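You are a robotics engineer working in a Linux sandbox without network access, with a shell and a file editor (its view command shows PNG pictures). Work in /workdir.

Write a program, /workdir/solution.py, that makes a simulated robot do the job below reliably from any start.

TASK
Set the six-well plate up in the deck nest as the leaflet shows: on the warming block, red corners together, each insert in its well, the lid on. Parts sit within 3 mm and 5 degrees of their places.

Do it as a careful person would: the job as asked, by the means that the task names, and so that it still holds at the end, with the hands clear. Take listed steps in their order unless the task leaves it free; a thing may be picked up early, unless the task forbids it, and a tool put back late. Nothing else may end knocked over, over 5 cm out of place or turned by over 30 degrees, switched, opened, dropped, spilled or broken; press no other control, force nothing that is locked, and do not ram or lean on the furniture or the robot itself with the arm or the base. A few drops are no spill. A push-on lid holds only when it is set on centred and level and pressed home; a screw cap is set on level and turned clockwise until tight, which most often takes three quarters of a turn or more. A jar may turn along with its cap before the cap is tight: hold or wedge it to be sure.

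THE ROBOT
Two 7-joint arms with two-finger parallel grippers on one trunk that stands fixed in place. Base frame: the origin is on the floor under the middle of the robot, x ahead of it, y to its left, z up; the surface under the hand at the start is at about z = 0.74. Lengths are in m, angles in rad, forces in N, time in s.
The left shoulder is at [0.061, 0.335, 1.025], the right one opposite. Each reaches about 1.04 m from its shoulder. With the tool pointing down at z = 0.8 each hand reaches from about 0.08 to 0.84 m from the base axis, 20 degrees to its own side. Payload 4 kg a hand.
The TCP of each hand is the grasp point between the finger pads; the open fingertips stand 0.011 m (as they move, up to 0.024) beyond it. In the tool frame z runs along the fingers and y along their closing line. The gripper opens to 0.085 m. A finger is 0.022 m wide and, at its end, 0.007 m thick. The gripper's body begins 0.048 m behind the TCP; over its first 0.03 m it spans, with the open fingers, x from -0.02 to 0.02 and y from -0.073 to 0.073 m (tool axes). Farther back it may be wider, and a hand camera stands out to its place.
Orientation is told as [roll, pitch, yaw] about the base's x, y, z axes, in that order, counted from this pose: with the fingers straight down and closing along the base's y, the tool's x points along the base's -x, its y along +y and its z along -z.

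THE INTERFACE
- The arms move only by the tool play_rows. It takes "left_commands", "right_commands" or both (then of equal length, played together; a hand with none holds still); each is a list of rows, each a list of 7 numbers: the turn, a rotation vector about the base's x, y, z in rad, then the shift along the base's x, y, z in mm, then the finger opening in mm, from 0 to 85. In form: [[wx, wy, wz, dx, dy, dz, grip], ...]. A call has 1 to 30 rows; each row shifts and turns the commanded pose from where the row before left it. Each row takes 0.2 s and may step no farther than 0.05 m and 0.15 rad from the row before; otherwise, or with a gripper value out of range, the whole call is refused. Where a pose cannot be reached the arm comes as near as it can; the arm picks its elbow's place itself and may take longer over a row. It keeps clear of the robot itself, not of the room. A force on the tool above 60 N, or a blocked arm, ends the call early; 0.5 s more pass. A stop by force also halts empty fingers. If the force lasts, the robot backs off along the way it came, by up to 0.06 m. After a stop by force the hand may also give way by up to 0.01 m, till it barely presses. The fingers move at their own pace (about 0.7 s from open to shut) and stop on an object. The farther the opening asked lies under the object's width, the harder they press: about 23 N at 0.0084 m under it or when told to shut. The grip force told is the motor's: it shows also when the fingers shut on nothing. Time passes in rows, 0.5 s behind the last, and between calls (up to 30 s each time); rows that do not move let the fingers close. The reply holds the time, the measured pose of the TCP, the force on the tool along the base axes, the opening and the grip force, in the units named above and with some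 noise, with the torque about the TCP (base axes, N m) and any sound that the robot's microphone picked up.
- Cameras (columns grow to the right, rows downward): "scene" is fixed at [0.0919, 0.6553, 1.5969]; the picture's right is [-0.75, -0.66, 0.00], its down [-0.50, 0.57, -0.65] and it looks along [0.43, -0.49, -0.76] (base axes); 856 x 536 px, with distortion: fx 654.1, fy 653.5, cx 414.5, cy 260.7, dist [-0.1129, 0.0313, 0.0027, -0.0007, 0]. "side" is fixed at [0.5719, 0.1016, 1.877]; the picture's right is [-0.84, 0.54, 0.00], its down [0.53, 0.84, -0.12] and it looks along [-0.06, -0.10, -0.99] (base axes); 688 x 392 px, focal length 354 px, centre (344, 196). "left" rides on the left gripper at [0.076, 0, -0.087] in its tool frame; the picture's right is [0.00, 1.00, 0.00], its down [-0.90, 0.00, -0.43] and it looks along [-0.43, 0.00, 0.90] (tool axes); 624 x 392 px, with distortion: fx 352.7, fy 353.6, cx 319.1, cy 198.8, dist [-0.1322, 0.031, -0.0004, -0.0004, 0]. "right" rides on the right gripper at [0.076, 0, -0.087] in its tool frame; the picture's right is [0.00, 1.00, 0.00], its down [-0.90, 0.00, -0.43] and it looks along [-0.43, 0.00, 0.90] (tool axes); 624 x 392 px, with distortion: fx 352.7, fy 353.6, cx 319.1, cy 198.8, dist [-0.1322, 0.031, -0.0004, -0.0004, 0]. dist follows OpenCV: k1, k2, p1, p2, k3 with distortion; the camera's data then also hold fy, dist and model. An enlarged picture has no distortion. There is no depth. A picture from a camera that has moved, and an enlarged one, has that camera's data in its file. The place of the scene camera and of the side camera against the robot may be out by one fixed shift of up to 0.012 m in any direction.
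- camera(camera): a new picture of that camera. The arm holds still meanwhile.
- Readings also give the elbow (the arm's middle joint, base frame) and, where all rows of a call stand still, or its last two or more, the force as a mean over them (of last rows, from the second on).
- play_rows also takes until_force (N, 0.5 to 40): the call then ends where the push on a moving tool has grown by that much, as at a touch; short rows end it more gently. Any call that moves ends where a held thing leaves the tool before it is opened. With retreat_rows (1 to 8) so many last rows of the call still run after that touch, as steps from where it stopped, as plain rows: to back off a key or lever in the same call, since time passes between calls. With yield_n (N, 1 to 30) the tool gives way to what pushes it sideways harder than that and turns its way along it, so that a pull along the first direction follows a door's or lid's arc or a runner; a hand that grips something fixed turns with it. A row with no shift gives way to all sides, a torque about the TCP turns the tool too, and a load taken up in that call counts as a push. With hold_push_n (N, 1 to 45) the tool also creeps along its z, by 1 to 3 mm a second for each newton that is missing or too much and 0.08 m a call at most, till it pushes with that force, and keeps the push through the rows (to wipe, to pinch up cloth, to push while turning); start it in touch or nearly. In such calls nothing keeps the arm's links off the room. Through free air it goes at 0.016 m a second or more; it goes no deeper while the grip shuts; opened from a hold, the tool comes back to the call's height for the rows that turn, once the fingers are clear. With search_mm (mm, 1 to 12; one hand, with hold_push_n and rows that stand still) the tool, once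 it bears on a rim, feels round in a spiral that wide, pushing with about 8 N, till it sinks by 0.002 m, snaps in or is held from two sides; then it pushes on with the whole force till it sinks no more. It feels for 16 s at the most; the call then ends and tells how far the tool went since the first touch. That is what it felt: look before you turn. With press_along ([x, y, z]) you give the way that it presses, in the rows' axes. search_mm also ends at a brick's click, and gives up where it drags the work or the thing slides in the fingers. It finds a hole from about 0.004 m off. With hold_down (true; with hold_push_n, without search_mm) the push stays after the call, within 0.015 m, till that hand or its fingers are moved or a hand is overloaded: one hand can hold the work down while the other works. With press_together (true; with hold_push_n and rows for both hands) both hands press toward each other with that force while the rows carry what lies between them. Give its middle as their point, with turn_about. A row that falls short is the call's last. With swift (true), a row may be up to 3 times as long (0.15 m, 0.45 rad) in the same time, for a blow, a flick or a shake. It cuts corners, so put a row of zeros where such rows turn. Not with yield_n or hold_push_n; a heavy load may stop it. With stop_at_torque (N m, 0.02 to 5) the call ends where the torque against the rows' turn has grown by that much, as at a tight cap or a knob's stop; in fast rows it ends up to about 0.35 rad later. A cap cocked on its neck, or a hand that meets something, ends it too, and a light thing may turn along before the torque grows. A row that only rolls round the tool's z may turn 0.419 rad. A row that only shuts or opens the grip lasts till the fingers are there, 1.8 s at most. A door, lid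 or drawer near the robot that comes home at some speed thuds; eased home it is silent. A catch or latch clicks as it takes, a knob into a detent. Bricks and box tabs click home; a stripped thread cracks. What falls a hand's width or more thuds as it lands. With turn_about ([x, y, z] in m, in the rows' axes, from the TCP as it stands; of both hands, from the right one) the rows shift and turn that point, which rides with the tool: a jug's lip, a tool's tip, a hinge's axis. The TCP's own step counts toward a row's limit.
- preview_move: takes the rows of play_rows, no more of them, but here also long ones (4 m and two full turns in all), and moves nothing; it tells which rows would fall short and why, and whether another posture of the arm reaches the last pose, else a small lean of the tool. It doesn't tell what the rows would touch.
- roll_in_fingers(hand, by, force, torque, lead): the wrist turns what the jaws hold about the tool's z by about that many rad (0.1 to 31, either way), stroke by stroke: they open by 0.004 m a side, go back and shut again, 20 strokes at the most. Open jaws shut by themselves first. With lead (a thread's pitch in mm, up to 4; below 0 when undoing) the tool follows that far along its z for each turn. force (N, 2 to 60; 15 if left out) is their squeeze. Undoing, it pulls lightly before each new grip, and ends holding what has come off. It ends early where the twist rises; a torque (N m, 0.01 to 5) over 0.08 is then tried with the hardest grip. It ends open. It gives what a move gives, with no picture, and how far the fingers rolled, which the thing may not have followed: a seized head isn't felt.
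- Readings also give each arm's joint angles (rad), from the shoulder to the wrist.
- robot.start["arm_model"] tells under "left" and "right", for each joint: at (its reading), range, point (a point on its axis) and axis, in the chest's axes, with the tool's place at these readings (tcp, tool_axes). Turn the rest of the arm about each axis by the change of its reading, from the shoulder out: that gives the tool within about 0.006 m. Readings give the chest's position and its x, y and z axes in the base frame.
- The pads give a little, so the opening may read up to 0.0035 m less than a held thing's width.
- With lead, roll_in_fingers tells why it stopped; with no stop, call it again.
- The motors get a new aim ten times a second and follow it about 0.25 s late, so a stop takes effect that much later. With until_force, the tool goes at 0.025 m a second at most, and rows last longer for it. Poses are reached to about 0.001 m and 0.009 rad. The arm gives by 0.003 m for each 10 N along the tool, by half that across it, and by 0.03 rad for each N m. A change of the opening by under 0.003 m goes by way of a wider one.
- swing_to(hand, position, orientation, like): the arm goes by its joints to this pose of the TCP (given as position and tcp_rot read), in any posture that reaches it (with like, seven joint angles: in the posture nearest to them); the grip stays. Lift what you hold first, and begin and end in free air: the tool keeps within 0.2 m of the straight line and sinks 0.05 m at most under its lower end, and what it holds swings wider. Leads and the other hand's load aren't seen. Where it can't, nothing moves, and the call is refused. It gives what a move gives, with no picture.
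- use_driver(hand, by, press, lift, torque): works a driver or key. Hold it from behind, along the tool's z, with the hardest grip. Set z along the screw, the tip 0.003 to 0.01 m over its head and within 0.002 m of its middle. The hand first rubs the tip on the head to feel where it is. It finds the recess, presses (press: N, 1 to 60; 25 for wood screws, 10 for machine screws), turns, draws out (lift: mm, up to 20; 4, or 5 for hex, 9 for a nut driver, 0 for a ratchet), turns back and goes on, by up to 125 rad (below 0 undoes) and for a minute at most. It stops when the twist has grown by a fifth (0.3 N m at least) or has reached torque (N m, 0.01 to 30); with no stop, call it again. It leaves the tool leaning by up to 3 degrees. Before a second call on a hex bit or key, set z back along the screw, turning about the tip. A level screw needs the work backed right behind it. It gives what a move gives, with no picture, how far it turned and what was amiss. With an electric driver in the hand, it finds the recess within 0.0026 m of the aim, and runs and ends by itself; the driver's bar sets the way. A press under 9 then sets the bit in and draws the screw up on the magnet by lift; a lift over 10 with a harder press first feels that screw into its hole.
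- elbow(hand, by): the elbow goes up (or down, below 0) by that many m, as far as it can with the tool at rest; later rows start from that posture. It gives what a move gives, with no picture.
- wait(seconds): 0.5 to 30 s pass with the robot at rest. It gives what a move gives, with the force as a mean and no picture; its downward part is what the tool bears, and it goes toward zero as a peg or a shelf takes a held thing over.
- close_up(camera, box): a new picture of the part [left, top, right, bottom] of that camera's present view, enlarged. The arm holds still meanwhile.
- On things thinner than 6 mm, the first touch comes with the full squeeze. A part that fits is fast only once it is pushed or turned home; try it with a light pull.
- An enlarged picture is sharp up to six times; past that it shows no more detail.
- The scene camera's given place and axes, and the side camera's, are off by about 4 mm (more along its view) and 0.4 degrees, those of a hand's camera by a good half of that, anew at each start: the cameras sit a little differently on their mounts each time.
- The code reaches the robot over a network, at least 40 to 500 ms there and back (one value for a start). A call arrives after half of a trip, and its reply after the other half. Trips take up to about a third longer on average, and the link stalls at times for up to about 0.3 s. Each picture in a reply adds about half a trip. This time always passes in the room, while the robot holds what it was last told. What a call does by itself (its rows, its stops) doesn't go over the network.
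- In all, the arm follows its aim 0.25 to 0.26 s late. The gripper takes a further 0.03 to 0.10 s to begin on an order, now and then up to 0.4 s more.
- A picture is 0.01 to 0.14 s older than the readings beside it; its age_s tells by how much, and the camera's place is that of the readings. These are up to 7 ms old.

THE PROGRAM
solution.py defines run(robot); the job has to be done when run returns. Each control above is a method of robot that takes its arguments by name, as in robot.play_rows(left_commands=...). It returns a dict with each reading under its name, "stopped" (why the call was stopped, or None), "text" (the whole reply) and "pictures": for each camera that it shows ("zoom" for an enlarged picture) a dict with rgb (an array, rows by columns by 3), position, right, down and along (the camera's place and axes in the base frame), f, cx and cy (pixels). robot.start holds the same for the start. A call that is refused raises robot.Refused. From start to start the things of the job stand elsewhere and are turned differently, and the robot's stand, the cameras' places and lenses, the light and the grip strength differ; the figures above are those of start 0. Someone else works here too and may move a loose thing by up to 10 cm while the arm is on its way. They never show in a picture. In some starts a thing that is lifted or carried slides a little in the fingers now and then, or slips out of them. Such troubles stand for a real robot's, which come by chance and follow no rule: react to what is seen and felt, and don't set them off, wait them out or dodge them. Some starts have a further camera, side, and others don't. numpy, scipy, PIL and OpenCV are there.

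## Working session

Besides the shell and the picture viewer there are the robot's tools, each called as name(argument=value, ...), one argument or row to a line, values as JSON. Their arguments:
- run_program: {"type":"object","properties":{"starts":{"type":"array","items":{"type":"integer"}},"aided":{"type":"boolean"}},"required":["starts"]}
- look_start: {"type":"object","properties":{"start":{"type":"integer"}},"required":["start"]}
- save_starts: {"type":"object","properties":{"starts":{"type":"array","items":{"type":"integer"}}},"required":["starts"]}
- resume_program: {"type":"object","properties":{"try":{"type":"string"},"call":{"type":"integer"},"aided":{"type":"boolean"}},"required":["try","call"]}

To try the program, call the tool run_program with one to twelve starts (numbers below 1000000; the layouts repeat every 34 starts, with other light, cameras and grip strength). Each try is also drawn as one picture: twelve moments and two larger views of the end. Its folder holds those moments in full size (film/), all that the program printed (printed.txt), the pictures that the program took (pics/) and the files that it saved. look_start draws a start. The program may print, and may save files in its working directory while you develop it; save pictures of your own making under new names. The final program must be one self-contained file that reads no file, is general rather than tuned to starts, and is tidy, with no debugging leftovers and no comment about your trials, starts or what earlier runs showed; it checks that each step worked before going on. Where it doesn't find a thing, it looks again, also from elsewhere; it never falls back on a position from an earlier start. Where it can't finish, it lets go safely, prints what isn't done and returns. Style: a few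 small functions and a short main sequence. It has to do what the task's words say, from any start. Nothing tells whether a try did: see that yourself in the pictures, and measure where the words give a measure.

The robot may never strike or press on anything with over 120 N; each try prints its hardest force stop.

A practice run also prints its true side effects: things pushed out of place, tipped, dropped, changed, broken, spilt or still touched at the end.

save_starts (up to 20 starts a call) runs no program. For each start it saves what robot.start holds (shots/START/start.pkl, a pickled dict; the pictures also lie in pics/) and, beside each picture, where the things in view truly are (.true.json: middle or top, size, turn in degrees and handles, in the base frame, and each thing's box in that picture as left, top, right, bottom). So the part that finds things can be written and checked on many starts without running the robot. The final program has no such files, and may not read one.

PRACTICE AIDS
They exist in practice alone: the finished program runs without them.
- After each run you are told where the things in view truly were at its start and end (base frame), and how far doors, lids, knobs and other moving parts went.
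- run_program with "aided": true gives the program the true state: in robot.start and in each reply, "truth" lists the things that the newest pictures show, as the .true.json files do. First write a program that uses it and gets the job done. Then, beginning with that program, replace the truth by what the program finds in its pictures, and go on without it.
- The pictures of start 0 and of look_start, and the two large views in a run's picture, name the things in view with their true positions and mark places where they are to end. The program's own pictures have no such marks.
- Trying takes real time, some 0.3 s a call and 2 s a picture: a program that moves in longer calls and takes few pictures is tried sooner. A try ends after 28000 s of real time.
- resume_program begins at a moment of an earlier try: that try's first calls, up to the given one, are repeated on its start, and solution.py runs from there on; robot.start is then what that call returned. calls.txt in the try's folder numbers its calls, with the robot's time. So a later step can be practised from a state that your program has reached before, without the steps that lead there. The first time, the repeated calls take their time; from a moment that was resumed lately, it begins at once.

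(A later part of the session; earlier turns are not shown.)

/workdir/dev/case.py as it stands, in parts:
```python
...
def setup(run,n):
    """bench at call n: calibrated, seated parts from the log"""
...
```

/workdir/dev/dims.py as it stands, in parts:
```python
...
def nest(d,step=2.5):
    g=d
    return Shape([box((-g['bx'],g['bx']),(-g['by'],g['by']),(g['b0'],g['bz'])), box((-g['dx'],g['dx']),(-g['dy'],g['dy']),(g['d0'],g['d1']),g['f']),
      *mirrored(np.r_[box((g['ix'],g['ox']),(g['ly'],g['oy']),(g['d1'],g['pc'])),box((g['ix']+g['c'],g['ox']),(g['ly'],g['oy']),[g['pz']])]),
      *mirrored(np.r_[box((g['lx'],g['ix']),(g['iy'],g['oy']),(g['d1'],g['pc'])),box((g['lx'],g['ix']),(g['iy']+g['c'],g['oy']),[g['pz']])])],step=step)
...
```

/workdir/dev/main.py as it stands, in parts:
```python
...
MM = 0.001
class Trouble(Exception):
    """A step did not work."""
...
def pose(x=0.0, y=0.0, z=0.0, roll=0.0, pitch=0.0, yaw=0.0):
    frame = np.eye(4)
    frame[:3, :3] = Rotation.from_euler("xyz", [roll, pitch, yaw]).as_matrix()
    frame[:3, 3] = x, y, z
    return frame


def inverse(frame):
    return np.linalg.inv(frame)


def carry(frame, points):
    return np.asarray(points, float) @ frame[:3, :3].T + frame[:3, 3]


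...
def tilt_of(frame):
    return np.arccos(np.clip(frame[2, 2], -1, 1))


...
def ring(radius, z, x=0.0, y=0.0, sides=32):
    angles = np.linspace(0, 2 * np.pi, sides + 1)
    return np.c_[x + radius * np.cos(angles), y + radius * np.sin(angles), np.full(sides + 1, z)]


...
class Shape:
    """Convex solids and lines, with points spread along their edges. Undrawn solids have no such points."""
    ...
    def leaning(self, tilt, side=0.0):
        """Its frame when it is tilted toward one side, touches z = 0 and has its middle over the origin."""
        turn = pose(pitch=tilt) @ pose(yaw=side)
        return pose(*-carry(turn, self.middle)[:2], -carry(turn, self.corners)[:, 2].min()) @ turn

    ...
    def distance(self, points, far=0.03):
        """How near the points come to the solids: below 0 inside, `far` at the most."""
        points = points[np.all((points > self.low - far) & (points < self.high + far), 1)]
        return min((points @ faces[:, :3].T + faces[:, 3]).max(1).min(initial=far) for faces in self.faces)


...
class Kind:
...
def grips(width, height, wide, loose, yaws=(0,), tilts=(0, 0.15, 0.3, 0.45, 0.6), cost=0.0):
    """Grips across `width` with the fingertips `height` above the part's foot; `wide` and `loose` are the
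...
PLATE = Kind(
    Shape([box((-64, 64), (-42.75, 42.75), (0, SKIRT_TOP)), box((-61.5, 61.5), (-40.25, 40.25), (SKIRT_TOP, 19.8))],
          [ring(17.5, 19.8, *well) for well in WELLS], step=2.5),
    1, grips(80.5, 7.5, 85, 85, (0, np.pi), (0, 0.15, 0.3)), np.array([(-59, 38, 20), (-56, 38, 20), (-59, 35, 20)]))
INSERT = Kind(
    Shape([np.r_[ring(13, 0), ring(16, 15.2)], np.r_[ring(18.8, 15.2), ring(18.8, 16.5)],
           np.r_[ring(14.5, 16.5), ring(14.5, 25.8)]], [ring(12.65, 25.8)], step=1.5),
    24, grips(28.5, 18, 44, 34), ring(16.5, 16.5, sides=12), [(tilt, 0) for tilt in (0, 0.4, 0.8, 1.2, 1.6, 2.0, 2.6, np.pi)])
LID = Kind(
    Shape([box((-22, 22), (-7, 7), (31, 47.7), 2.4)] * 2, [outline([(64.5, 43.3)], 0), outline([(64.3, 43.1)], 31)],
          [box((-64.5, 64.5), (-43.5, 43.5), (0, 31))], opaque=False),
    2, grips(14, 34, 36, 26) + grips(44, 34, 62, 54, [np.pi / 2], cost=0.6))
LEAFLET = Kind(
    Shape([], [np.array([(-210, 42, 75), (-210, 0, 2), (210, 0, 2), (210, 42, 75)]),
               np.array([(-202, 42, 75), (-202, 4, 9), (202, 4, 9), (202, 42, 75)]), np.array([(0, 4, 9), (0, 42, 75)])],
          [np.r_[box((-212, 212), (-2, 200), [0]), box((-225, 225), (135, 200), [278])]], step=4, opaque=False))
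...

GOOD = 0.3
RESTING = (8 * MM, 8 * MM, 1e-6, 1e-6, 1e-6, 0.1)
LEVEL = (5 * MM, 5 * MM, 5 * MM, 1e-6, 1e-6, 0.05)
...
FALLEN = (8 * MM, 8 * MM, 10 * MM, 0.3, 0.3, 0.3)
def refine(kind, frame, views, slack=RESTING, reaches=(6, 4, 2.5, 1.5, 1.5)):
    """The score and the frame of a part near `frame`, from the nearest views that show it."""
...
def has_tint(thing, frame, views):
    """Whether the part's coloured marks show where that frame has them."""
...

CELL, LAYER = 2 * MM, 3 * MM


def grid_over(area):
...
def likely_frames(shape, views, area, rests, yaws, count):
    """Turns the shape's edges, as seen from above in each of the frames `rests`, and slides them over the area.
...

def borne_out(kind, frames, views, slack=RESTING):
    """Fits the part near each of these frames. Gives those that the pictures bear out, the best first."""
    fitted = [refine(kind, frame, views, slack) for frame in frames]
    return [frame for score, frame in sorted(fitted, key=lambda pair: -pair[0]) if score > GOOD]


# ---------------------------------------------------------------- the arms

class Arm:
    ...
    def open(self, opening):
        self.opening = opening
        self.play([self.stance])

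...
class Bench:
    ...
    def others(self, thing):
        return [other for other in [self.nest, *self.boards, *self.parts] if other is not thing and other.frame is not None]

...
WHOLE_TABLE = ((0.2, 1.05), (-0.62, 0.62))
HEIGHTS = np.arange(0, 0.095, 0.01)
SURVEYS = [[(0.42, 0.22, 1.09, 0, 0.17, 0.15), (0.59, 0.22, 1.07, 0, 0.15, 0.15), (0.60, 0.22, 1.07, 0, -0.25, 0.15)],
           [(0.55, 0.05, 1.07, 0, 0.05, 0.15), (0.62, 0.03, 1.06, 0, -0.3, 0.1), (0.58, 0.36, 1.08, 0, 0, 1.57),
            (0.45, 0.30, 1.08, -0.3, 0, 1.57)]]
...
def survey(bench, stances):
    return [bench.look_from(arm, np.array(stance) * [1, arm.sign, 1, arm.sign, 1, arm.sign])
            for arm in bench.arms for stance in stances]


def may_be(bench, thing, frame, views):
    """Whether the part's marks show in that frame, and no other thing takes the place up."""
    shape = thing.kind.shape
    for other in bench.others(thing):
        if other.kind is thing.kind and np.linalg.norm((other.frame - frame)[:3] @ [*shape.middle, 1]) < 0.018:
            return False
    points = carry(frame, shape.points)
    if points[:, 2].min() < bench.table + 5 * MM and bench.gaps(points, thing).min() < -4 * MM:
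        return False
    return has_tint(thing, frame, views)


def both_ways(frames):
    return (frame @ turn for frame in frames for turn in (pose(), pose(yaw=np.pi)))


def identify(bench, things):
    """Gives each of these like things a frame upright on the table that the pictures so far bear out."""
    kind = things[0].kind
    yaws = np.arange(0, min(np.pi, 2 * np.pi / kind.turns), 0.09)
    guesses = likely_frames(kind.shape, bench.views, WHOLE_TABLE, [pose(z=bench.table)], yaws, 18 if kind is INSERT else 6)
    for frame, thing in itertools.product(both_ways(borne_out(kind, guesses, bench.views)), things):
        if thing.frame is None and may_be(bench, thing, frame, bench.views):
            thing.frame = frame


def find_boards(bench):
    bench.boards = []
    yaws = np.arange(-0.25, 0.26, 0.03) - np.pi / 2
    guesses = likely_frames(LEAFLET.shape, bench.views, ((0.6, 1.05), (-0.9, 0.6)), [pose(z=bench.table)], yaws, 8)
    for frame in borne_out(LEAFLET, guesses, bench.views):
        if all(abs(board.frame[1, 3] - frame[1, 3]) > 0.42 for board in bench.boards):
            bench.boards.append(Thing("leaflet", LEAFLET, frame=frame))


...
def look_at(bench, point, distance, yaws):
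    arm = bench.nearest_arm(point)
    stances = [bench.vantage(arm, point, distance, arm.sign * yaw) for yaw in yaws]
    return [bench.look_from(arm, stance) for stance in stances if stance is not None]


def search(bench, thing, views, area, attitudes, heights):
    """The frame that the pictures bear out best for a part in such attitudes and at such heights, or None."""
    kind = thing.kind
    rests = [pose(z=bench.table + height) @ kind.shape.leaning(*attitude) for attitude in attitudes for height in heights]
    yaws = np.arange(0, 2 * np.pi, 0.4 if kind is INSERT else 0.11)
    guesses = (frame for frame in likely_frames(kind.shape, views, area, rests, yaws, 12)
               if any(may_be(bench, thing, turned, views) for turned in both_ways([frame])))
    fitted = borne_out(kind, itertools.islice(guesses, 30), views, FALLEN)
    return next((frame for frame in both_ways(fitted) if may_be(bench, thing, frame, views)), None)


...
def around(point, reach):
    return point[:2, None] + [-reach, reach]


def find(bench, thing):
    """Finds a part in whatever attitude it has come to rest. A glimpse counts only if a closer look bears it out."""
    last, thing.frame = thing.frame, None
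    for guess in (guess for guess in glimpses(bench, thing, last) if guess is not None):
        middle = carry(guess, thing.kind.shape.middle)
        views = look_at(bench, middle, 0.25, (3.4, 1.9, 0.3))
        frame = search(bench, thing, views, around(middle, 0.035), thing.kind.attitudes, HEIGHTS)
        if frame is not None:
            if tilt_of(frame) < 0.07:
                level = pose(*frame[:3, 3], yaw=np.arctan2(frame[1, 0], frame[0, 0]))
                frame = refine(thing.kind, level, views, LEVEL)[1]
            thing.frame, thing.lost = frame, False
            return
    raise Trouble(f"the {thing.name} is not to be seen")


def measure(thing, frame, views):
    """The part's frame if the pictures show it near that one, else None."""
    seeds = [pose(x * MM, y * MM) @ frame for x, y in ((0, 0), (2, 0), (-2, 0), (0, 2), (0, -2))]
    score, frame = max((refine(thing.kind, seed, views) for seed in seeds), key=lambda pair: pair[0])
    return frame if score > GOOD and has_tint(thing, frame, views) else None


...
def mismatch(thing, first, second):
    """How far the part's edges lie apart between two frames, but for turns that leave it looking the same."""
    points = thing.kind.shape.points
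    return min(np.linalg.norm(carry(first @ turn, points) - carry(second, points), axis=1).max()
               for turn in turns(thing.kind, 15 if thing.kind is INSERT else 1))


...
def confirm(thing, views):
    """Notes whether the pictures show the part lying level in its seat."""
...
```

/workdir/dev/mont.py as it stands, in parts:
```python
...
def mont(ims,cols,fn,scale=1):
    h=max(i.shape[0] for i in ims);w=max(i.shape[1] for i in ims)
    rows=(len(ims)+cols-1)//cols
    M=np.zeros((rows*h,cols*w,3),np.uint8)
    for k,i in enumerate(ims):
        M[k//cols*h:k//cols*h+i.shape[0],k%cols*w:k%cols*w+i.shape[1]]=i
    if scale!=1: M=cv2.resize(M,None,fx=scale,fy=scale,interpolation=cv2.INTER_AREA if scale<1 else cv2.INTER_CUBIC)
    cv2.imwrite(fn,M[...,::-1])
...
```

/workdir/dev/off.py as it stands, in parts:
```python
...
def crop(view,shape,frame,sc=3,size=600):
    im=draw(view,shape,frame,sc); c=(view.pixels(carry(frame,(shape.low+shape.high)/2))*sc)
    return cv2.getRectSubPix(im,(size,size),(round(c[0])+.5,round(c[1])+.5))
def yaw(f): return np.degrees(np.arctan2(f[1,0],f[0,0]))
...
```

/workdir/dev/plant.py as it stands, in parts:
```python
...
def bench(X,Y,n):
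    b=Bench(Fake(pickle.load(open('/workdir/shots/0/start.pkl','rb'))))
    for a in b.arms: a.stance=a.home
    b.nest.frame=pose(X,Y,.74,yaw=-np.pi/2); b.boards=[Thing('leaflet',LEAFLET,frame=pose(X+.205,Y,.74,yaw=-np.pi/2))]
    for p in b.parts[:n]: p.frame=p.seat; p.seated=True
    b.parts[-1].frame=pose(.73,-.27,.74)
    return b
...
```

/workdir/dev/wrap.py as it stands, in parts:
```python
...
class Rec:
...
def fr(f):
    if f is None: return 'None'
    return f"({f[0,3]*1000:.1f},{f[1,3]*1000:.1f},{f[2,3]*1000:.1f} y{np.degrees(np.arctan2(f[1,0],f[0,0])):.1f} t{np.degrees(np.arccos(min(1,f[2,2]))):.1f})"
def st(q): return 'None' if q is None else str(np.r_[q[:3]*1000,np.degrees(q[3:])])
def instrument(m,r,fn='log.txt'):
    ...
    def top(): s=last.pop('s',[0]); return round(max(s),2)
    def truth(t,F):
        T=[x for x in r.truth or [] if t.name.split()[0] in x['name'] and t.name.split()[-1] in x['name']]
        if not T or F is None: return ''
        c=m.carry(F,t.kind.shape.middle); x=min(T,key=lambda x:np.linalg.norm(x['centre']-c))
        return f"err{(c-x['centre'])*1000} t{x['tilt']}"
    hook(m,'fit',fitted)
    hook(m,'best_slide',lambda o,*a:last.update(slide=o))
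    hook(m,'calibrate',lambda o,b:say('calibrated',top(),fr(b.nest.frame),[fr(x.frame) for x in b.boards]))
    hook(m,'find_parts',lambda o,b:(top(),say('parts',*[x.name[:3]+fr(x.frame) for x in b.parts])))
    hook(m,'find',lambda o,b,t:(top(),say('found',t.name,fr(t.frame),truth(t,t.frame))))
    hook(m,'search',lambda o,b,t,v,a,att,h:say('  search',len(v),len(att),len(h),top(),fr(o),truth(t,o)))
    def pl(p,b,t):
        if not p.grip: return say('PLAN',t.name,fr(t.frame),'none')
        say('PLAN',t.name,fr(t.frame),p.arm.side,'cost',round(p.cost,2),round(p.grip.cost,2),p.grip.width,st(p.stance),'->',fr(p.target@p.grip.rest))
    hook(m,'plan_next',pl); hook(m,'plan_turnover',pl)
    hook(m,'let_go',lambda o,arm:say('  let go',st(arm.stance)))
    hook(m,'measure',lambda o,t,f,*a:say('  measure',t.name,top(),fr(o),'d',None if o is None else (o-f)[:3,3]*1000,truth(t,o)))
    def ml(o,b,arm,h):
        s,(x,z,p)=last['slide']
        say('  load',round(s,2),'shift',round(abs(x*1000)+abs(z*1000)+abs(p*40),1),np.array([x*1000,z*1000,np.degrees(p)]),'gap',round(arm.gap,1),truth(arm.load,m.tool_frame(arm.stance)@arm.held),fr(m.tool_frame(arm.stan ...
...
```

View /workdir/dev/a.png

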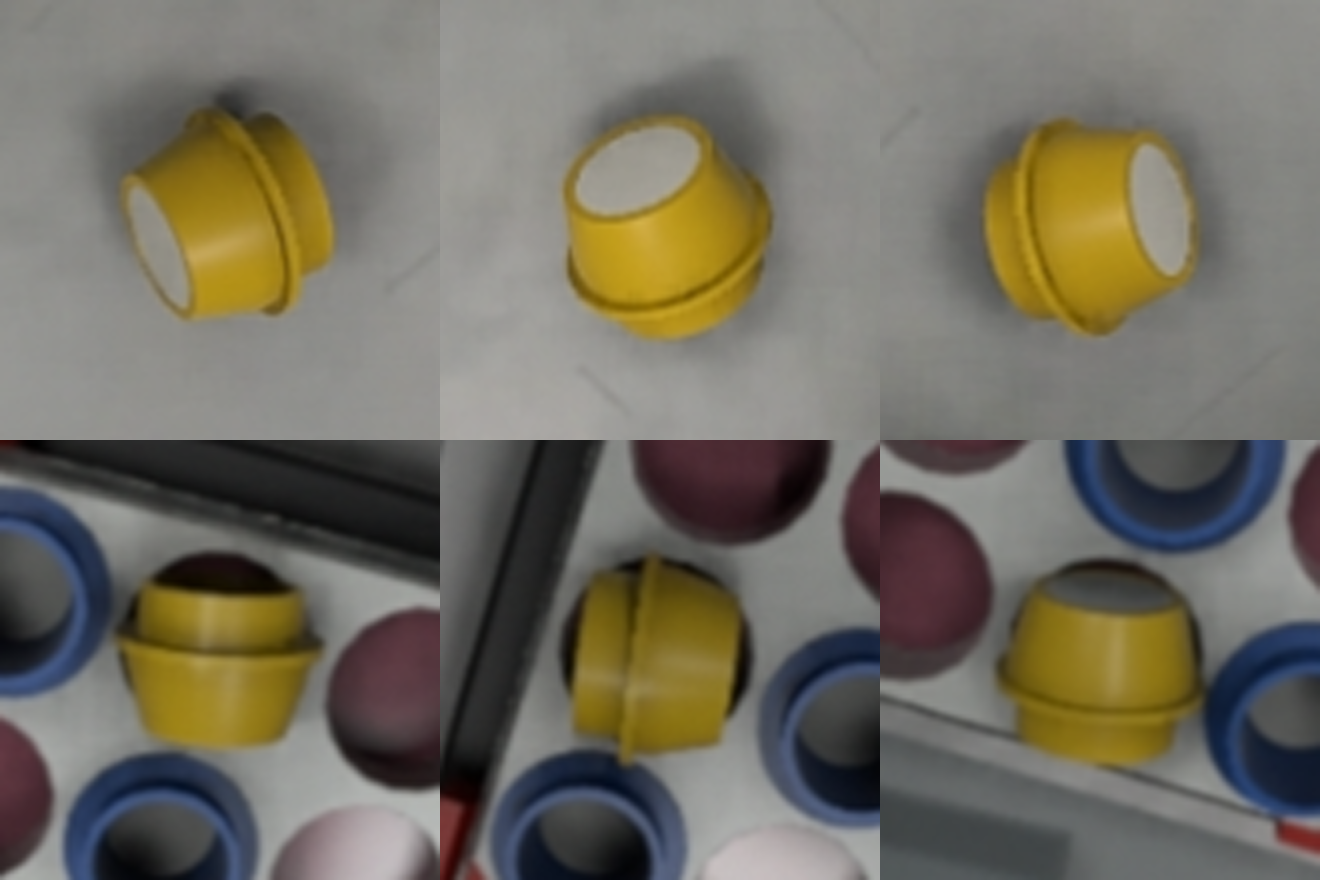

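```bash
cd /workdir/dev && cat > t1.py <<'E'
from case import *
ims=[]
for run,n,c in (('017_start36',371,(.507,-.079,.758)),('017_start39',260,(.679,.02,.822))):
    b,t,vs=setup(run,n); V=vs[-3:]; c=np.array(c); kind=INSERT
    rests = [pose(z=b.table + height) @ kind.shape.leaning(*a) for a in kind.attitudes for height in HEIGHTS]
    G=[f for f in likely_frames(kind.shape,V,around(c,.035),rests,np.arange(0,6.28,.4),12) if may_be(b,t,f,V)]
    seen=set(); best=(0,None)
    for k,f in enumerate(G):
        key=round(tilt_of(f),1)
        if key in seen and k>6: continue
        seen.add(key); s,g=refine(kind,f,V,FALLEN); best=max(best,(s,g),key=lambda p:p[0])
        print(k,key,(carry(f,kind.shape.middle)-c)*1000,'->',round(s,2),round(np.degrees(tilt_of(g))),(carry(g,kind.shape.middle)-c)*1000)
    for v in V: ims.append(crop(v,kind.shape,best[1],5,440))
mont(ims,3,'a.png')
E
python t1.py
```

```text
0 3.1 [ 1.0 -1.0  5.1] -> 0.32 169 [ 0.6 -1.2  4.3]
1 3.1 [-1.0 -3.0 -4.9] -> 0.33 169 [-0.2 -2.6 -1.9]
2 0.0 [-1.0 -3.0 -4.9] -> 0.31 13 [ 0.4 -1.4 -3.4]
3 3.1 [ 1.0  1.0 15.1] -> 0.3 174 [ 1.3 -0.7  9.8]
4 0.0 [ 1.0 -1.0  5.1] -> 0.27 9 [-0.1 -0.3  1.2]
5 0.4 [ 1.0  1.0 -0.9] -> 0.32 19 [ 0.2 -0.4 -1.6]
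6 2.6 [ 1.0 -1.0  0.7] -> 0.4 151 [ 0.1 -0.0  0.2]
11 0.8 [ 1.0 -7.0  0.5] -> 0.26 42 [ 1.3 -6.9  2.3]
13 2.0 [ 3.0 -1.0  0.8] -> 0.29 125 [ 1.1 -0.0 -1.1]
20 1.6 [15.0  5.0  1.1] -> 0.21 88 [14.4  3.9 -1.5]
22 1.2 [-1.0 -1.0 -1.0] -> 0.35 71 [-0.3 -0.6  1.3]
0 3.1 [ 1.0 -1.0  0.9] -> 0.38 173 [0.2 0.6 4.5]
1 0.0 [ 1.0 -1.0  0.9] -> 0.34 6 [ 0.7  0.9 -0.7]
2 3.1 [ 1.0 -1.0 10.9] -> 0.33 176 [0.8 0.5 8.4]
3 3.1 [-1.0  1.0 -9.1] -> 0.36 173 [-0.9  0.4 -2.5]
4 0.0 [ 1.0 -1.0 -9.1] -> 0.24 12 [ 1.8  0.2 -5.9]
5 2.6 [ 3.0 -1.0 -3.5] -> 0.31 148 [ 2.2 -0.9 -2.6]
6 0.4 [ 1.0 -1.0 -5.0] -> 0.34 20 [ 0.4 -0.7 -1.3]
28 0.8 [ 3.0  3.0 -3.7] -> 0.3 37 [ 1.3  2.0 -5.3]
30 2.0 [ 7.0 -1.0 -3.4] -> 0.29 123 [ 4.9 -1.3 -1.4]
47 1.2 [ 21.0   3.0 -35.2] -> 0.28 65 [ 21.3   4.4 -34.7]
57 1.6 [ 1.0 -1.0  6.9] -> 0.25 89 [ 0.9 -0.2  3.1]
```

View /workdir/dev/a.png

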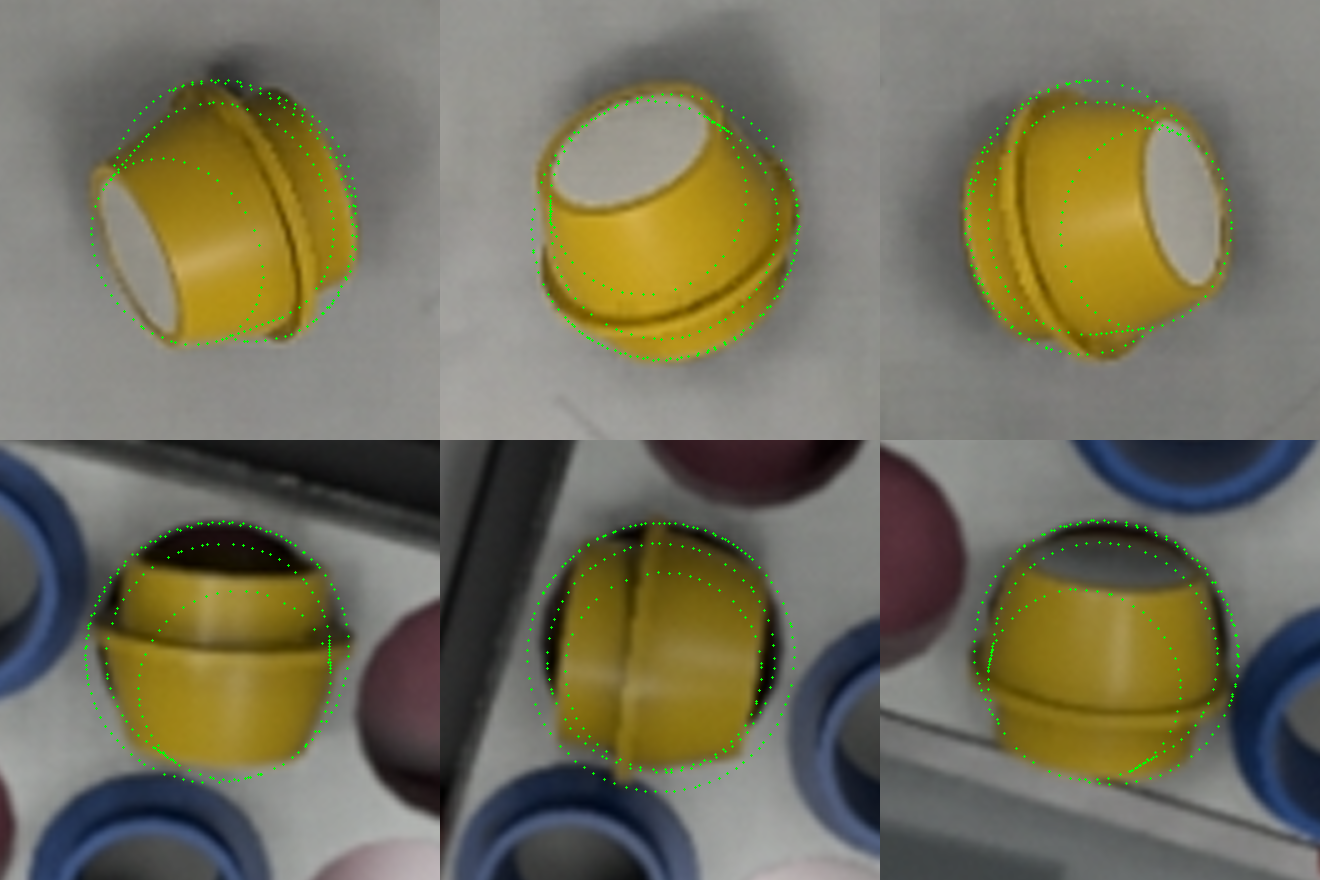

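```bash
cd /workdir/dev && cat > t2.py <<'E'
from case import *
def mk(r0=13,r1=16,rf=18.8,z0=15.2,z1=16.5,rc=14.5,zt=25.8,rd=11.5,zb=0):
    return Kind(Shape([np.r_[ring(r0, zb), ring(r1, z0)], np.r_[ring(rf, z0), ring(rf, z1)], np.r_[ring(rc, z1), ring(rc, zt)]], [ring(12.65, zt),ring(rd,zb)], step=1.5))
C=[]
for run,n,c in (('017_start36',371,(.507,-.079,.758)),('017_start39',260,(.679,.02,.822)),('016_start20',215,(.6335,-.129,.756)),('016_start20',149,(.632,-.155,.753))):
    b,t,vs=setup(run,n); V=vs[-3:]; c=np.array(c); kind=mk(); t0=time.time()
    R=[refine(kind,pose(*c,yaw=y)@pose(pitch=p)@pose(*-kind.shape.middle),V,FALLEN) for p in (0,.4,.8,1.2,1.6,2,2.6,np.pi) for y in np.arange(0,6.28,.45/max(np.sin(p),.01))]
    R.sort(key=lambda p:-p[0]); print(len(R),round(time.time()-t0),[(round(s,2),round(np.degrees(tilt_of(g))),round(yaw(g))) for s,g in R[:9]])
    C.append((V,R[0][1]))
P=dict(r0=13,r1=16,rf=18.8,z0=15.2,z1=16.5,rc=14.5,zt=25.8,rd=11.5,zb=0)
def sc(P): k=mk(**P); return np.mean([refine(k,g,V,FALLEN,(2.5,1.5,1.5))[0] for V,g in C])
for it in range(2):
  for key in ('r1','r0','rd','z0','zb','rc','rf','z1'):
    vals=P[key]+np.array([-.8,-.4,0,.4,.8])/(1+it); S=[sc({**P,key:v}) for v in vals]; P[key]=vals[np.argmax(S)]
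  print({k:round(float(v),1) for k,v in P.items()},max(S))
k=mk(**P); mont([crop(v,k.shape,refine(k,g,V,FALLEN)[1],5,330) for V,g in C for v in V],6,'a.png',.7)
E
python t2.py
```

```text
68 9 [(np.float64(0.66), 114, 119), (np.float64(0.64), 113, 76), (np.float64(0.41), 13, -1), (np.float64(0.39), 23, 67), (np.float64(0.39), 173, -173), (np.float64(0.37), 105, 87), (np.float64(0.37), 50, 140), (np.float64(0.37), 154, 113), (np.float64(0.36), 25, 135)]
68 9 [(np.float64(0.52), 93, -153), (np.float64(0.4), 96, 162), (np.float64(0.36), 147, -124), (np.float64(0.36), 153, 176), (np.float64(0.35), 152, 173), (np.float64(0.33), 161, 69), (np.float64(0.33), 5, -2), (np.float64(0.33), 22, 56), (np.float64(0.33), 44, -145)]
68 9 [(np.float64(0.57), 73, 135), (np.float64(0.56), 72, 79), (np.float64(0.33), 109, 132), (np.float64(0.29), 151, 125), (np.float64(0.28), 122, -46), (np.float64(0.27), 40, -5), (np.float64(0.26), 144, 171), (np.float64(0.26), 40, 0), (np.float64(0.26), 125, 67)]
68 9 [(np.float64(0.58), 179, -172), (np.float64(0.47), 171, -30), (np.float64(0.44), 8, 0), (np.float64(0.41), 15, 130), (np.float64(0.4), 164, -133), (np.float64(0.39), 159, 64), (np.float64(0.39), 158, 15), (np.float64(0.38), 164, -83), (np.float64(0.38), 21, 66)]
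{'r0': 13.4, 'r1': 16.4, 'rf': 18.8, 'z0': 14.8, 'z1': 16.9, 'rc': 14.1, 'zt': 25.8, 'rd': 11.1, 'zb': 0.0} 0.6732237280766853
{'r0': 13.2, 'r1': 16.6, 'rf': 18.8, 'z0': 14.8, 'z1': 16.7, 'rc': 14.3, 'zt': 25.8, 'rd': 11.1, 'zb': 0.0} 0.6759682101785693
```

View /workdir/dev/a.png

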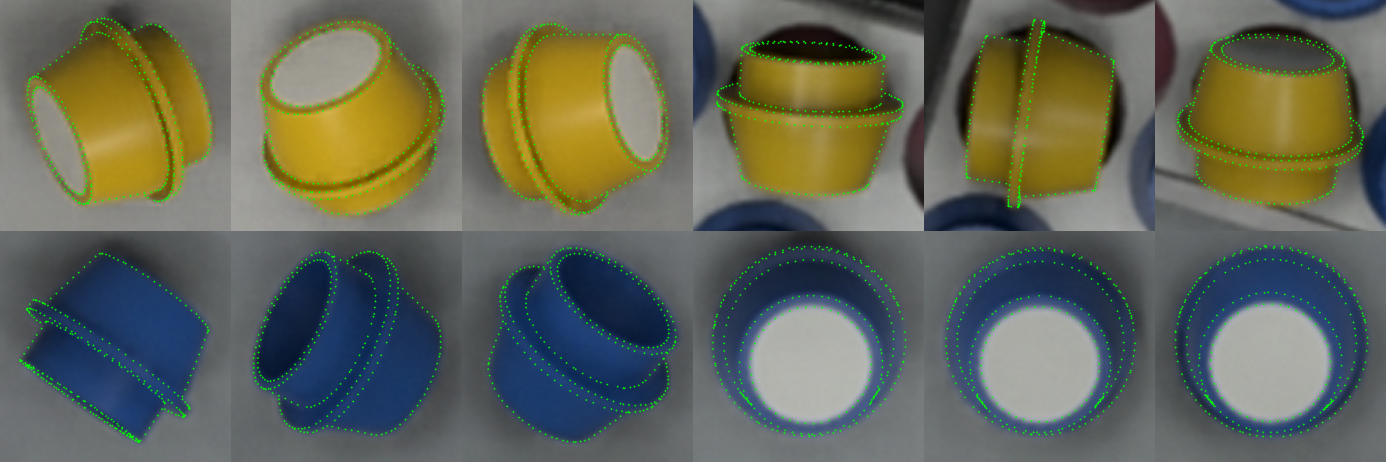

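```bash
cd /workdir/dev && python - <<'E'
s=open('main.py').read()
def rep(a,b,n=1):
    global s
    assert s.count(a)==n,(s.count(a),a)
    s=s.replace(a,b)
def between(a,b,new):
    global s
    i=s.index(a); j=s.index(b,i); s=s[:i]+new+s[j:]
between("INSERT = Kind(","LID = Kind(",'''INSERT = Kind(
    Shape([np.r_[ring(13.1, 0), ring(16.5, 15)], np.r_[ring(18.8, 15), ring(18.8, 16.5)],
           np.r_[ring(14.5, 16.5), ring(14.5, 25.8)]], [ring(12.65, 25.8), ring(11.2, 0)], step=1.5),
    24, grips(28.5, 18, 44, 34), ring(16.5, 16.5, sides=12), [(tilt, 0) for tilt in (0, 1.25, 2.0, np.pi)])
''')
rep("GOOD = 0.3\n","GOOD, SURE = 0.3, 0.48\n")
between("def borne_out(","# ---------------------------------------------------------------- the arms",'''def borne_out(kind, frames, views, *options):
    """Fits the part near each of these frames. Gives the scores and frames that the pictures bear out, the best
    first, each frame also turned end for end."""
    fitted = sorted((refine(kind, frame, views, *options) for frame in frames), key=lambda pair: -pair[0])
    return [(score, frame @ turn) for score, frame in fitted if score > GOOD for turn in END_FOR_END]


''')
rep("CELL, LAYER = 2 * MM, 3 * MM\n","CELL, LAYER = 2 * MM, 3 * MM\nEND_FOR_END = pose(), pose(yaw=np.pi)\n")
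between("def may_be(","def identify(",'''def may_be(bench, thing, frame, views):
    """Whether the part's marks show in that frame, and no other thing takes the place up."""
    shape = thing.kind.shape
    for other in bench.others(thing):
        if other.kind is thing.kind and np.linalg.norm((other.frame - frame)[:3] @ [*shape.middle, 1]) < 0.018:
            return False
        nested = other.seated and other.kind in (PLATE, INSERT) and thing.kind in (INSERT, LID)
        if not nested and other.kind.shape.distance(carry(inverse(other.frame) @ frame, shape.points)) < -5 * MM:
            return False
    return has_tint(thing, frame, views)


''')
rep("for frame, thing in itertools.product(both_ways(borne_out(kind, guesses, bench.views)), things):","for (_, frame), thing in itertools.product(borne_out(kind, guesses, bench.views), things):")
rep("for frame in borne_out(LEAFLET, guesses, bench.views):","for _, frame in borne_out(LEAFLET, guesses, bench.views)[::2]:")
between("def search(","def measure(thing",'''def tumbled(frame):
    """An insert with its middle where that frame has it, pointing in all directions."""
    middle = INSERT.shape.middle
    return [pose(*carry(frame, middle), pitch=tilt, yaw=yaw) @ pose(*-middle) for tilt in np.linspace(0, np.pi, 9)
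            for yaw in np.arange(0, 2 * np.pi, 0.4 / max(np.sin(tilt), 0.01))]


def search(bench, thing, views, area, attitudes, heights):
    """The best score and frame in the pictures for a part in such attitudes and at such heights above the table."""
    kind = thing.kind
    rests = [pose(z=bench.table + height) @ kind.shape.leaning(*attitude) for attitude in attitudes for height in heights]
    guesses = likely_frames(kind.shape, views, area, rests, np.arange(0, 2 * np.pi, 0.4 if kind is INSERT else 0.11), 12)
    guesses = list(itertools.islice((frame for frame in guesses if any(
        may_be(bench, thing, frame @ turn, views) for turn in END_FOR_END)), 20))
    if guesses and kind is INSERT:
        guesses += tumbled(guesses[0])
    fitted = borne_out(kind, guesses, views, FALLEN, (9, 6, 4, 2.5, 1.5, 1.5))
    return next(((score, frame) for score, frame in fitted if may_be(bench, thing, frame, views)), (0.0, None))


def around(point, reach):
    return point[:2, None] + [-reach, reach]


def glimpses(bench, thing, last):
    """Where a lost part seems to be: round its last frame, then anywhere; on the table, then on other things."""
    attitudes = thing.kind.attitudes
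    for stances in [None] * (last is not None) + SURVEYS:
        if stances:
            views, area, near = survey(bench, stances), WHOLE_TABLE, around(bench.nest.frame[:3, 3], 0.15)
        else:
            views = look_at(bench, np.r_[last[:2, 3], bench.table], 0.38, (1.9, 0.3, 3.4))
            area, near = around(last[:3, 3], 0.22), around(last[:3, 3], 0.15)
        yield search(bench, thing, views, area, attitudes if thing.kind is INSERT else attitudes[:1], [0])[1]
        yield search(bench, thing, views, near, attitudes, HEIGHTS)[1]


def find(bench, thing):
    """Finds a part however it has come to rest. It takes a closer look at each glimpse till one is convincing."""
    last, thing.frame = thing.frame, None
    best = 0.0, None, []
    for guess in (guess for guess in glimpses(bench, thing, last) if guess is not None):
        middle = carry(guess, thing.kind.shape.middle)
        views = look_at(bench, middle, 0.25, (3.4, 1.9, 0.3))
        found = search(bench, thing, views, around(middle, 0.035), thing.kind.attitudes, HEIGHTS)
        best = max(best, (*found, views), key=lambda entry: entry[0])
        if best[0] > SURE:
            break
    _, frame, views = best
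    if frame is None:
        raise Trouble(f"the {thing.name} is not to be seen")
    if tilt_of(frame) < 0.07:
        frame = refine(thing.kind, pose(*frame[:3, 3], yaw=np.arctan2(frame[1, 0], frame[0, 0])), views, LEVEL)[1]
    thing.frame, thing.lost = frame, False
    if mismatch(thing, frame, thing.seat) < 3 * MM:
        confirm(thing, views)


''')
rep('''        find(bench, thing)
        if mismatch(thing, thing.frame, thing.seat) < 3 * MM:
            confirm(thing, bench.views[-2:])
            if thing.seated:
                return
''','''        find(bench, thing)
        if thing.seated:
            return
''')
open('main.py','w').write(s)
s=open('wrap.py').read()
rep("top(),fr(o),truth(t,o)))\n    def pl","top(),round(o[0],2),fr(o[1]),truth(t,o[1])))\n    def pl")
open('wrap.py','w').write(s)
E
cat > t3.py <<'E'
from case import *
for run,n,c in (('017_start39',260,(.679,.02,.822)),('016_start20',367,(.678,.02,.821)),('017_start20',425,(.68,.02,.80))):
    b,t,vs=setup(run,n); V=vs[-3:]; t0=time.time()
    s,f=search(b,t,V,around(np.array(c),.035),INSERT.attitudes,HEIGHTS); print(s,fr(f),round(time.time()-t0))
    if f is None or s<.45: continue
    t.frame=f
    for pl in (plan_next,plan_turnover):
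        t0=time.time(); p=pl(b,t); print('  ',p.grip and (p.grip.width,round(tilt_of(p.grip.rest),1),round(p.cost,1),st(p.stance)),round(time.time()-t0),flush=True)
E
python t3.py
```

```text
0.6115706078209497 (666.7,17.9,822.0 y173.5 t91.1) 22
   None 14
   (29, np.float64(1.2), np.float64(3.4), '[666.0  17.6 841.7  -0.1   2.3 191.4]') 3
0.612360082321817 (674.2,11.8,812.6 y37.9 t48.9) 20
   None 16
   (28.5, np.float64(1.2), np.float64(1.7), '[679.6  23.2 848.1  28.9 -19.0 236.7]') 6
0.35316918160470734 (681.8,23.2,844.9 y62.2 t153.5) 19
```

run_program(
  starts=[39,41,44,46],
  aided=true,
)

```text
start 39: the program crashed; ended at 871 s after 364 calls; force stops 0; side effects: none; picture: runs/018_start39/film.png
truly, at the start (base frame, m): warming block middle [0.616, 0.214, 0.745], turned 110.0 degrees; six-well plate middle [0.758, 0.221, 0.75], turned -69.0 degrees; blue well insert middle [0.414, -0.113, 0.753], turned -23.0 degrees; yellow well insert middle [0.488, 0.103, 0.753], turned -150.0 degrees; green well insert middle [0.587, -0.396, 0.753], turned -119.0 degrees; green well insert middle [0.782, -0.155, 0.753], turned 57.0 degrees; blue well insert middle [0.681, -0.169, 0.753], turned 52.0 degrees; yellow well insert middle [0.528, -0.073, 0.753], turned -4.0 degrees; deep lid middle [0.8, -0.033, 0.764], turned -86.0 degrees; cracked shelf middle [0.674, -0.517, 0.757], turned -178.0 degrees
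truly, at the end (base frame, m): warming block middle [0.66, 0.02, 0.791], turned 90.0 degrees; six-well plate middle [0.66, 0.02, 0.806], turned -90.0 degrees; blue well insert middle [0.68, 0.058, 0.814], turned 67.0 degrees; yellow well insert middle [0.488, 0.103, 0.753], turned -150.0 degrees; green well insert middle [0.587, -0.396, 0.753], turned -119.0 degrees; green well insert middle [0.782, -0.155, 0.753], turned 57.0 degrees; blue well insert middle [0.641, 0.02, 0.814], turned 163.0 degrees; yellow well insert middle [0.528, -0.07, 0.753], turned 31.0 degrees; deep lid middle [0.8, -0.033, 0.764], turned -86.0 degrees; leaflet middle [0.97, 0.034, 0.873], turned -90.0 degrees; shelf middle [0.625, -0.721, 0.882], turned -90.0 degrees
120 Trying again: the blue insert slipped out of the fingers.
182 Trying again: the blue insert slipped out of the fingers.
217 Trying again: the right arm was stopped on its way.
231 Trying again: the right arm was stopped on its way.
245 Trying again: the right arm was stopped on its way.
259 Trying again: the right arm was stopped on its way.
273 Trying again: the right arm was stopped on its way.
341 Trying again: the yellow insert slipped out of the fingers.
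Traceback (most recent call last):
  File "solution.py", line 5, in run
    importlib.reload(m); r=Rec(robot); say=instrument(m,r); inject(m,say,{'insert':1}); m.run(r)
                                                                                        ~~~~~^^^
  File "/workdir/dev/main.py", line 1090, in run
    step(bench)
    ~~~~^^^^^^^
  File "/workdir/dev/main.py", line 1083, in set_up
    assemble(bench)
    ~~~~~~~~^^^^^^^
  File "/workdir/dev/main.py", line 1066, in assemble
    advance(bench, thing)
    ~~~~~~~^^^^^^^^^^^^^^
  File "/workdir/dev/main.py", line 1047, in advance
    pick(bench, thing, plan)
    ~~~~^^^^^^^^^^^^^^^^^^^^
  File "/workdir/dev/wrap.py", line 69, in p2
    pick(b,t,plan); state['armed']=t not in state['done'] and len(state['done'])<limit and dice.random()<chance.get(t.name.split()[-1],0)
    ~~~~^^^^^^^^^^
  File "/workdir/dev/main.py", line 943, in pick
    frame = measure(thing, expected, [bench.look_from(arm, backed_off(plan.stance, HOVER))])
                                      ~~~~~~~~~~~~~~~^^^^^^^^^^^^^^^^^^^^^^^^^^^^^^^^^^^^^
  File "/workdir/dev/main.py", line 616, in look_from
    self.views.append(arm.look())
                      ~~~~~~~~^^
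  File "/workdir/dev/main.py", line 546, in look
    self.note(self.robot.wait(seconds=0.5))
              ^^^^^^^^^^^^^^^
AttributeError: 'Open' object has no attribute 'wait'

start 41: the program ran to its end; ended at 1905 s after 726 calls; force stops 0; side effects: none; picture: runs/018_start41/film.png
truly, at the start (base frame, m): warming block middle [0.39, 0.16, 0.745], turned -54.0 degrees; six-well plate middle [0.67, 0.313, 0.75], turned 42.0 degrees; blue well insert middle [0.551, -0.197, 0.753], turned 139.0 degrees; yellow well insert middle [0.59, -0.264, 0.753], turned -85.0 degrees; green well insert middle [0.697, -0.134, 0.753], turned 91.0 degrees; green well insert middle [0.746, -0.248, 0.753], turned 67.0 degrees; blue well insert middle [0.717, -0.042, 0.753], turned -29.0 degrees; yellow well insert middle [0.71, 0.196, 0.753], turned 36.0 degrees; deep lid middle [0.586, -0.062, 0.764], turned -152.0 degrees; cracked shelf middle [0.624, -0.417, 0.757], turned -178.0 degrees
truly, at the end (base frame, m): warming block middle [0.609, 0.121, 0.791], turned -90.0 degrees; six-well plate middle [0.611, 0.12, 0.806], turned -90.0 degrees; blue well insert middle [0.63, 0.16, 0.814], turned 148.0 degrees; yellow well insert middle [0.63, 0.12, 0.814], turned -13.0 degrees; green well insert middle [0.63, 0.08, 0.814], turned -81.0 degrees; green well insert middle [0.591, 0.159, 0.814], turned -44.0 degrees; blue well insert middle [0.592, 0.12, 0.814], turned -10.0 degrees; yellow well insert middle [0.591, 0.081, 0.814], turned 127.0 degrees; deep lid middle [0.611, 0.119, 0.826], turned -90.0 degrees; shelf middle [0.575, -0.621, 0.882], turned -90.0 degrees; new shelf middle [0.575, -0.621, 0.847], turned -90.0 degrees; shelf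 middle [0.575, -0.621, 0.812], turned -90.0 degrees; shelf middle [0.575, -0.621, 0.777], turned -90.0 degrees; cracked shelf middle [0.624, -0.417, 0.757], turned -178.0 degrees
146 Trying again: the blue insert slipped out of the fingers.
205 Trying again: the blue insert slipped out of the fingers.
264 Trying again: the blue insert is no longer where it was.
325 Trying again: the yellow insert slipped out of the fingers.
422 Trying again: the yellow insert slipped out of the fingers.
478 Trying again: the green insert slipped out of the fingers.
639 Trying again: the green insert slipped out of the fingers.
726 The plate is set up.

start 44: the program ran to its end; ended at 1516 s after 503 calls; force stops 0; side effects: none; picture: runs/018_start44/film.png
truly, at the start (base frame, m): warming block middle [0.359, 0.268, 0.745], turned -27.0 degrees; six-well plate middle [0.695, 0.409, 0.75], turned -5.0 degrees; blue well insert middle [0.327, -0.16, 0.753], turned -120.0 degrees; yellow well insert middle [0.405, -0.11, 0.753], turned -47.0 degrees; green well insert middle [0.686, 0.042, 0.753], turned -126.0 degrees; green well insert middle [0.443, 0.036, 0.753], turned 17.0 degrees; blue well insert middle [0.534, -0.291, 0.753], turned -117.0 degrees; yellow well insert middle [0.602, -0.265, 0.753], turned -130.0 degrees; deep lid middle [0.631, -0.148, 0.764], turned 26.0 degrees; cracked shelf middle [0.574, -0.467, 0.757], turned -178.0 degrees; shelf middle [0.525, -0.671, 0.882], turned -90.0 degrees; new shelf middle [0.525, -0.671, 0.847], turned -90.0 degrees
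truly, at the end (base frame, m): warming block middle [0.56, 0.071, 0.791], turned -90.0 degrees; six-well plate middle [0.56, 0.07, 0.806], turned -90.0 degrees; blue well insert middle [0.58, 0.109, 0.814], turned -79.0 degrees; yellow well insert middle [0.405, -0.11, 0.753], turned -47.0 degrees; green well insert middle [0.686, 0.042, 0.753], turned -126.0 degrees; green well insert middle [0.443, 0.036, 0.753], turned 17.0 degrees; blue well insert middle [0.54, 0.07, 0.814], turned 153.0 degrees; yellow well insert middle [0.594, -0.216, 0.753], turned -136.0 degrees; deep lid middle [0.572, -0.135, 0.764], turned 31.0 degrees; shelf middle [0.525, -0.671, 0.882], turned -90.0 degrees; new shelf middle [0.525, -0.671, 0.847], turned -90.0 degrees; cracked shelf middle [0.574, -0.467, 0.757], turned -178.0 degrees; shelf middle [0.525, -0.671, 0.812], turned -90.0 degrees; shelf middle [0.525, -0.671, 0.777], turned -90.0 degrees
139 Trying again: the blue insert slipped out of the fingers.
194 Trying again: the blue insert slipped out of the fingers.
254 Trying again: the yellow insert slipped out of the fingers.
337 Trying again: the yellow insert is no longer where it was.
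418 Trying again: the right arm was stopped on its way.
419 Trying again: the right arm was stopped on its way.
433 Trying again: the right arm was stopped on its way.
498 Trying again: the yellow insert is no longer where it was.
503 Not in place: yellow insert, yellow insert, green insert, green insert, lid

start 46: the program ran to its end; ended at 4756 s after 1561 calls; force stops 0; side effects: none; picture: runs/018_start46/film.png
truly, at the start (base frame, m): warming block middle [0.428, 0.08, 0.745], turned -8.0 degrees; six-well plate middle [0.631, 0.196, 0.75], turned 13.0 degrees; blue well insert middle [0.512, -0.345, 0.753], turned 163.0 degrees; yellow well insert middle [0.694, -0.28, 0.753], turned -39.0 degrees; green well insert middle [0.752, -0.081, 0.753], turned -149.0 degrees; green well insert middle [0.626, -0.198, 0.753], turned 54.0 degrees; blue well insert middle [0.427, -0.107, 0.753], turned 77.0 degrees; yellow well insert middle [0.508, -0.023, 0.753], turned -179.0 degrees; deep lid middle [0.644, -0.42, 0.764], turned -162.0 degrees; cracked shelf middle [0.624, -0.617, 0.757], turned -178.0 degrees
truly, at the end (base frame, m): warming block middle [0.609, -0.079, 0.791], turned -90.0 degrees; six-well plate middle [0.61, -0.08, 0.806], turned -90.0 degrees; blue well insert middle [0.591, -0.079, 0.814], turned -162.0 degrees; yellow well insert middle [0.591, -0.119, 0.814], turned 55.0 degrees; green well insert middle [0.686, -0.256, 0.756], turned -131.0 degrees; green well insert middle [0.628, -0.198, 0.753], turned 55.0 degrees; blue well insert middle [0.63, -0.041, 0.814], turned 63.0 degrees; yellow well insert middle [0.63, -0.08, 0.814], turned -166.0 degrees; deep lid middle [0.644, -0.42, 0.764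], turned -162.0 degrees
150 Trying again: the warming block does not go home.
236 Trying again: the blue insert slipped out of the fingers.
292 Trying again: the blue insert is no longer where it was.
350 Trying again: the blue insert slipped out of the fingers.
438 Trying again: the yellow insert slipped out of the fingers.
525 Trying again: the yellow insert slipped out of the fingers.
580 Trying again: the green insert slipped out of the fingers.
1561 Not in place: green insert, green insert, lid
```

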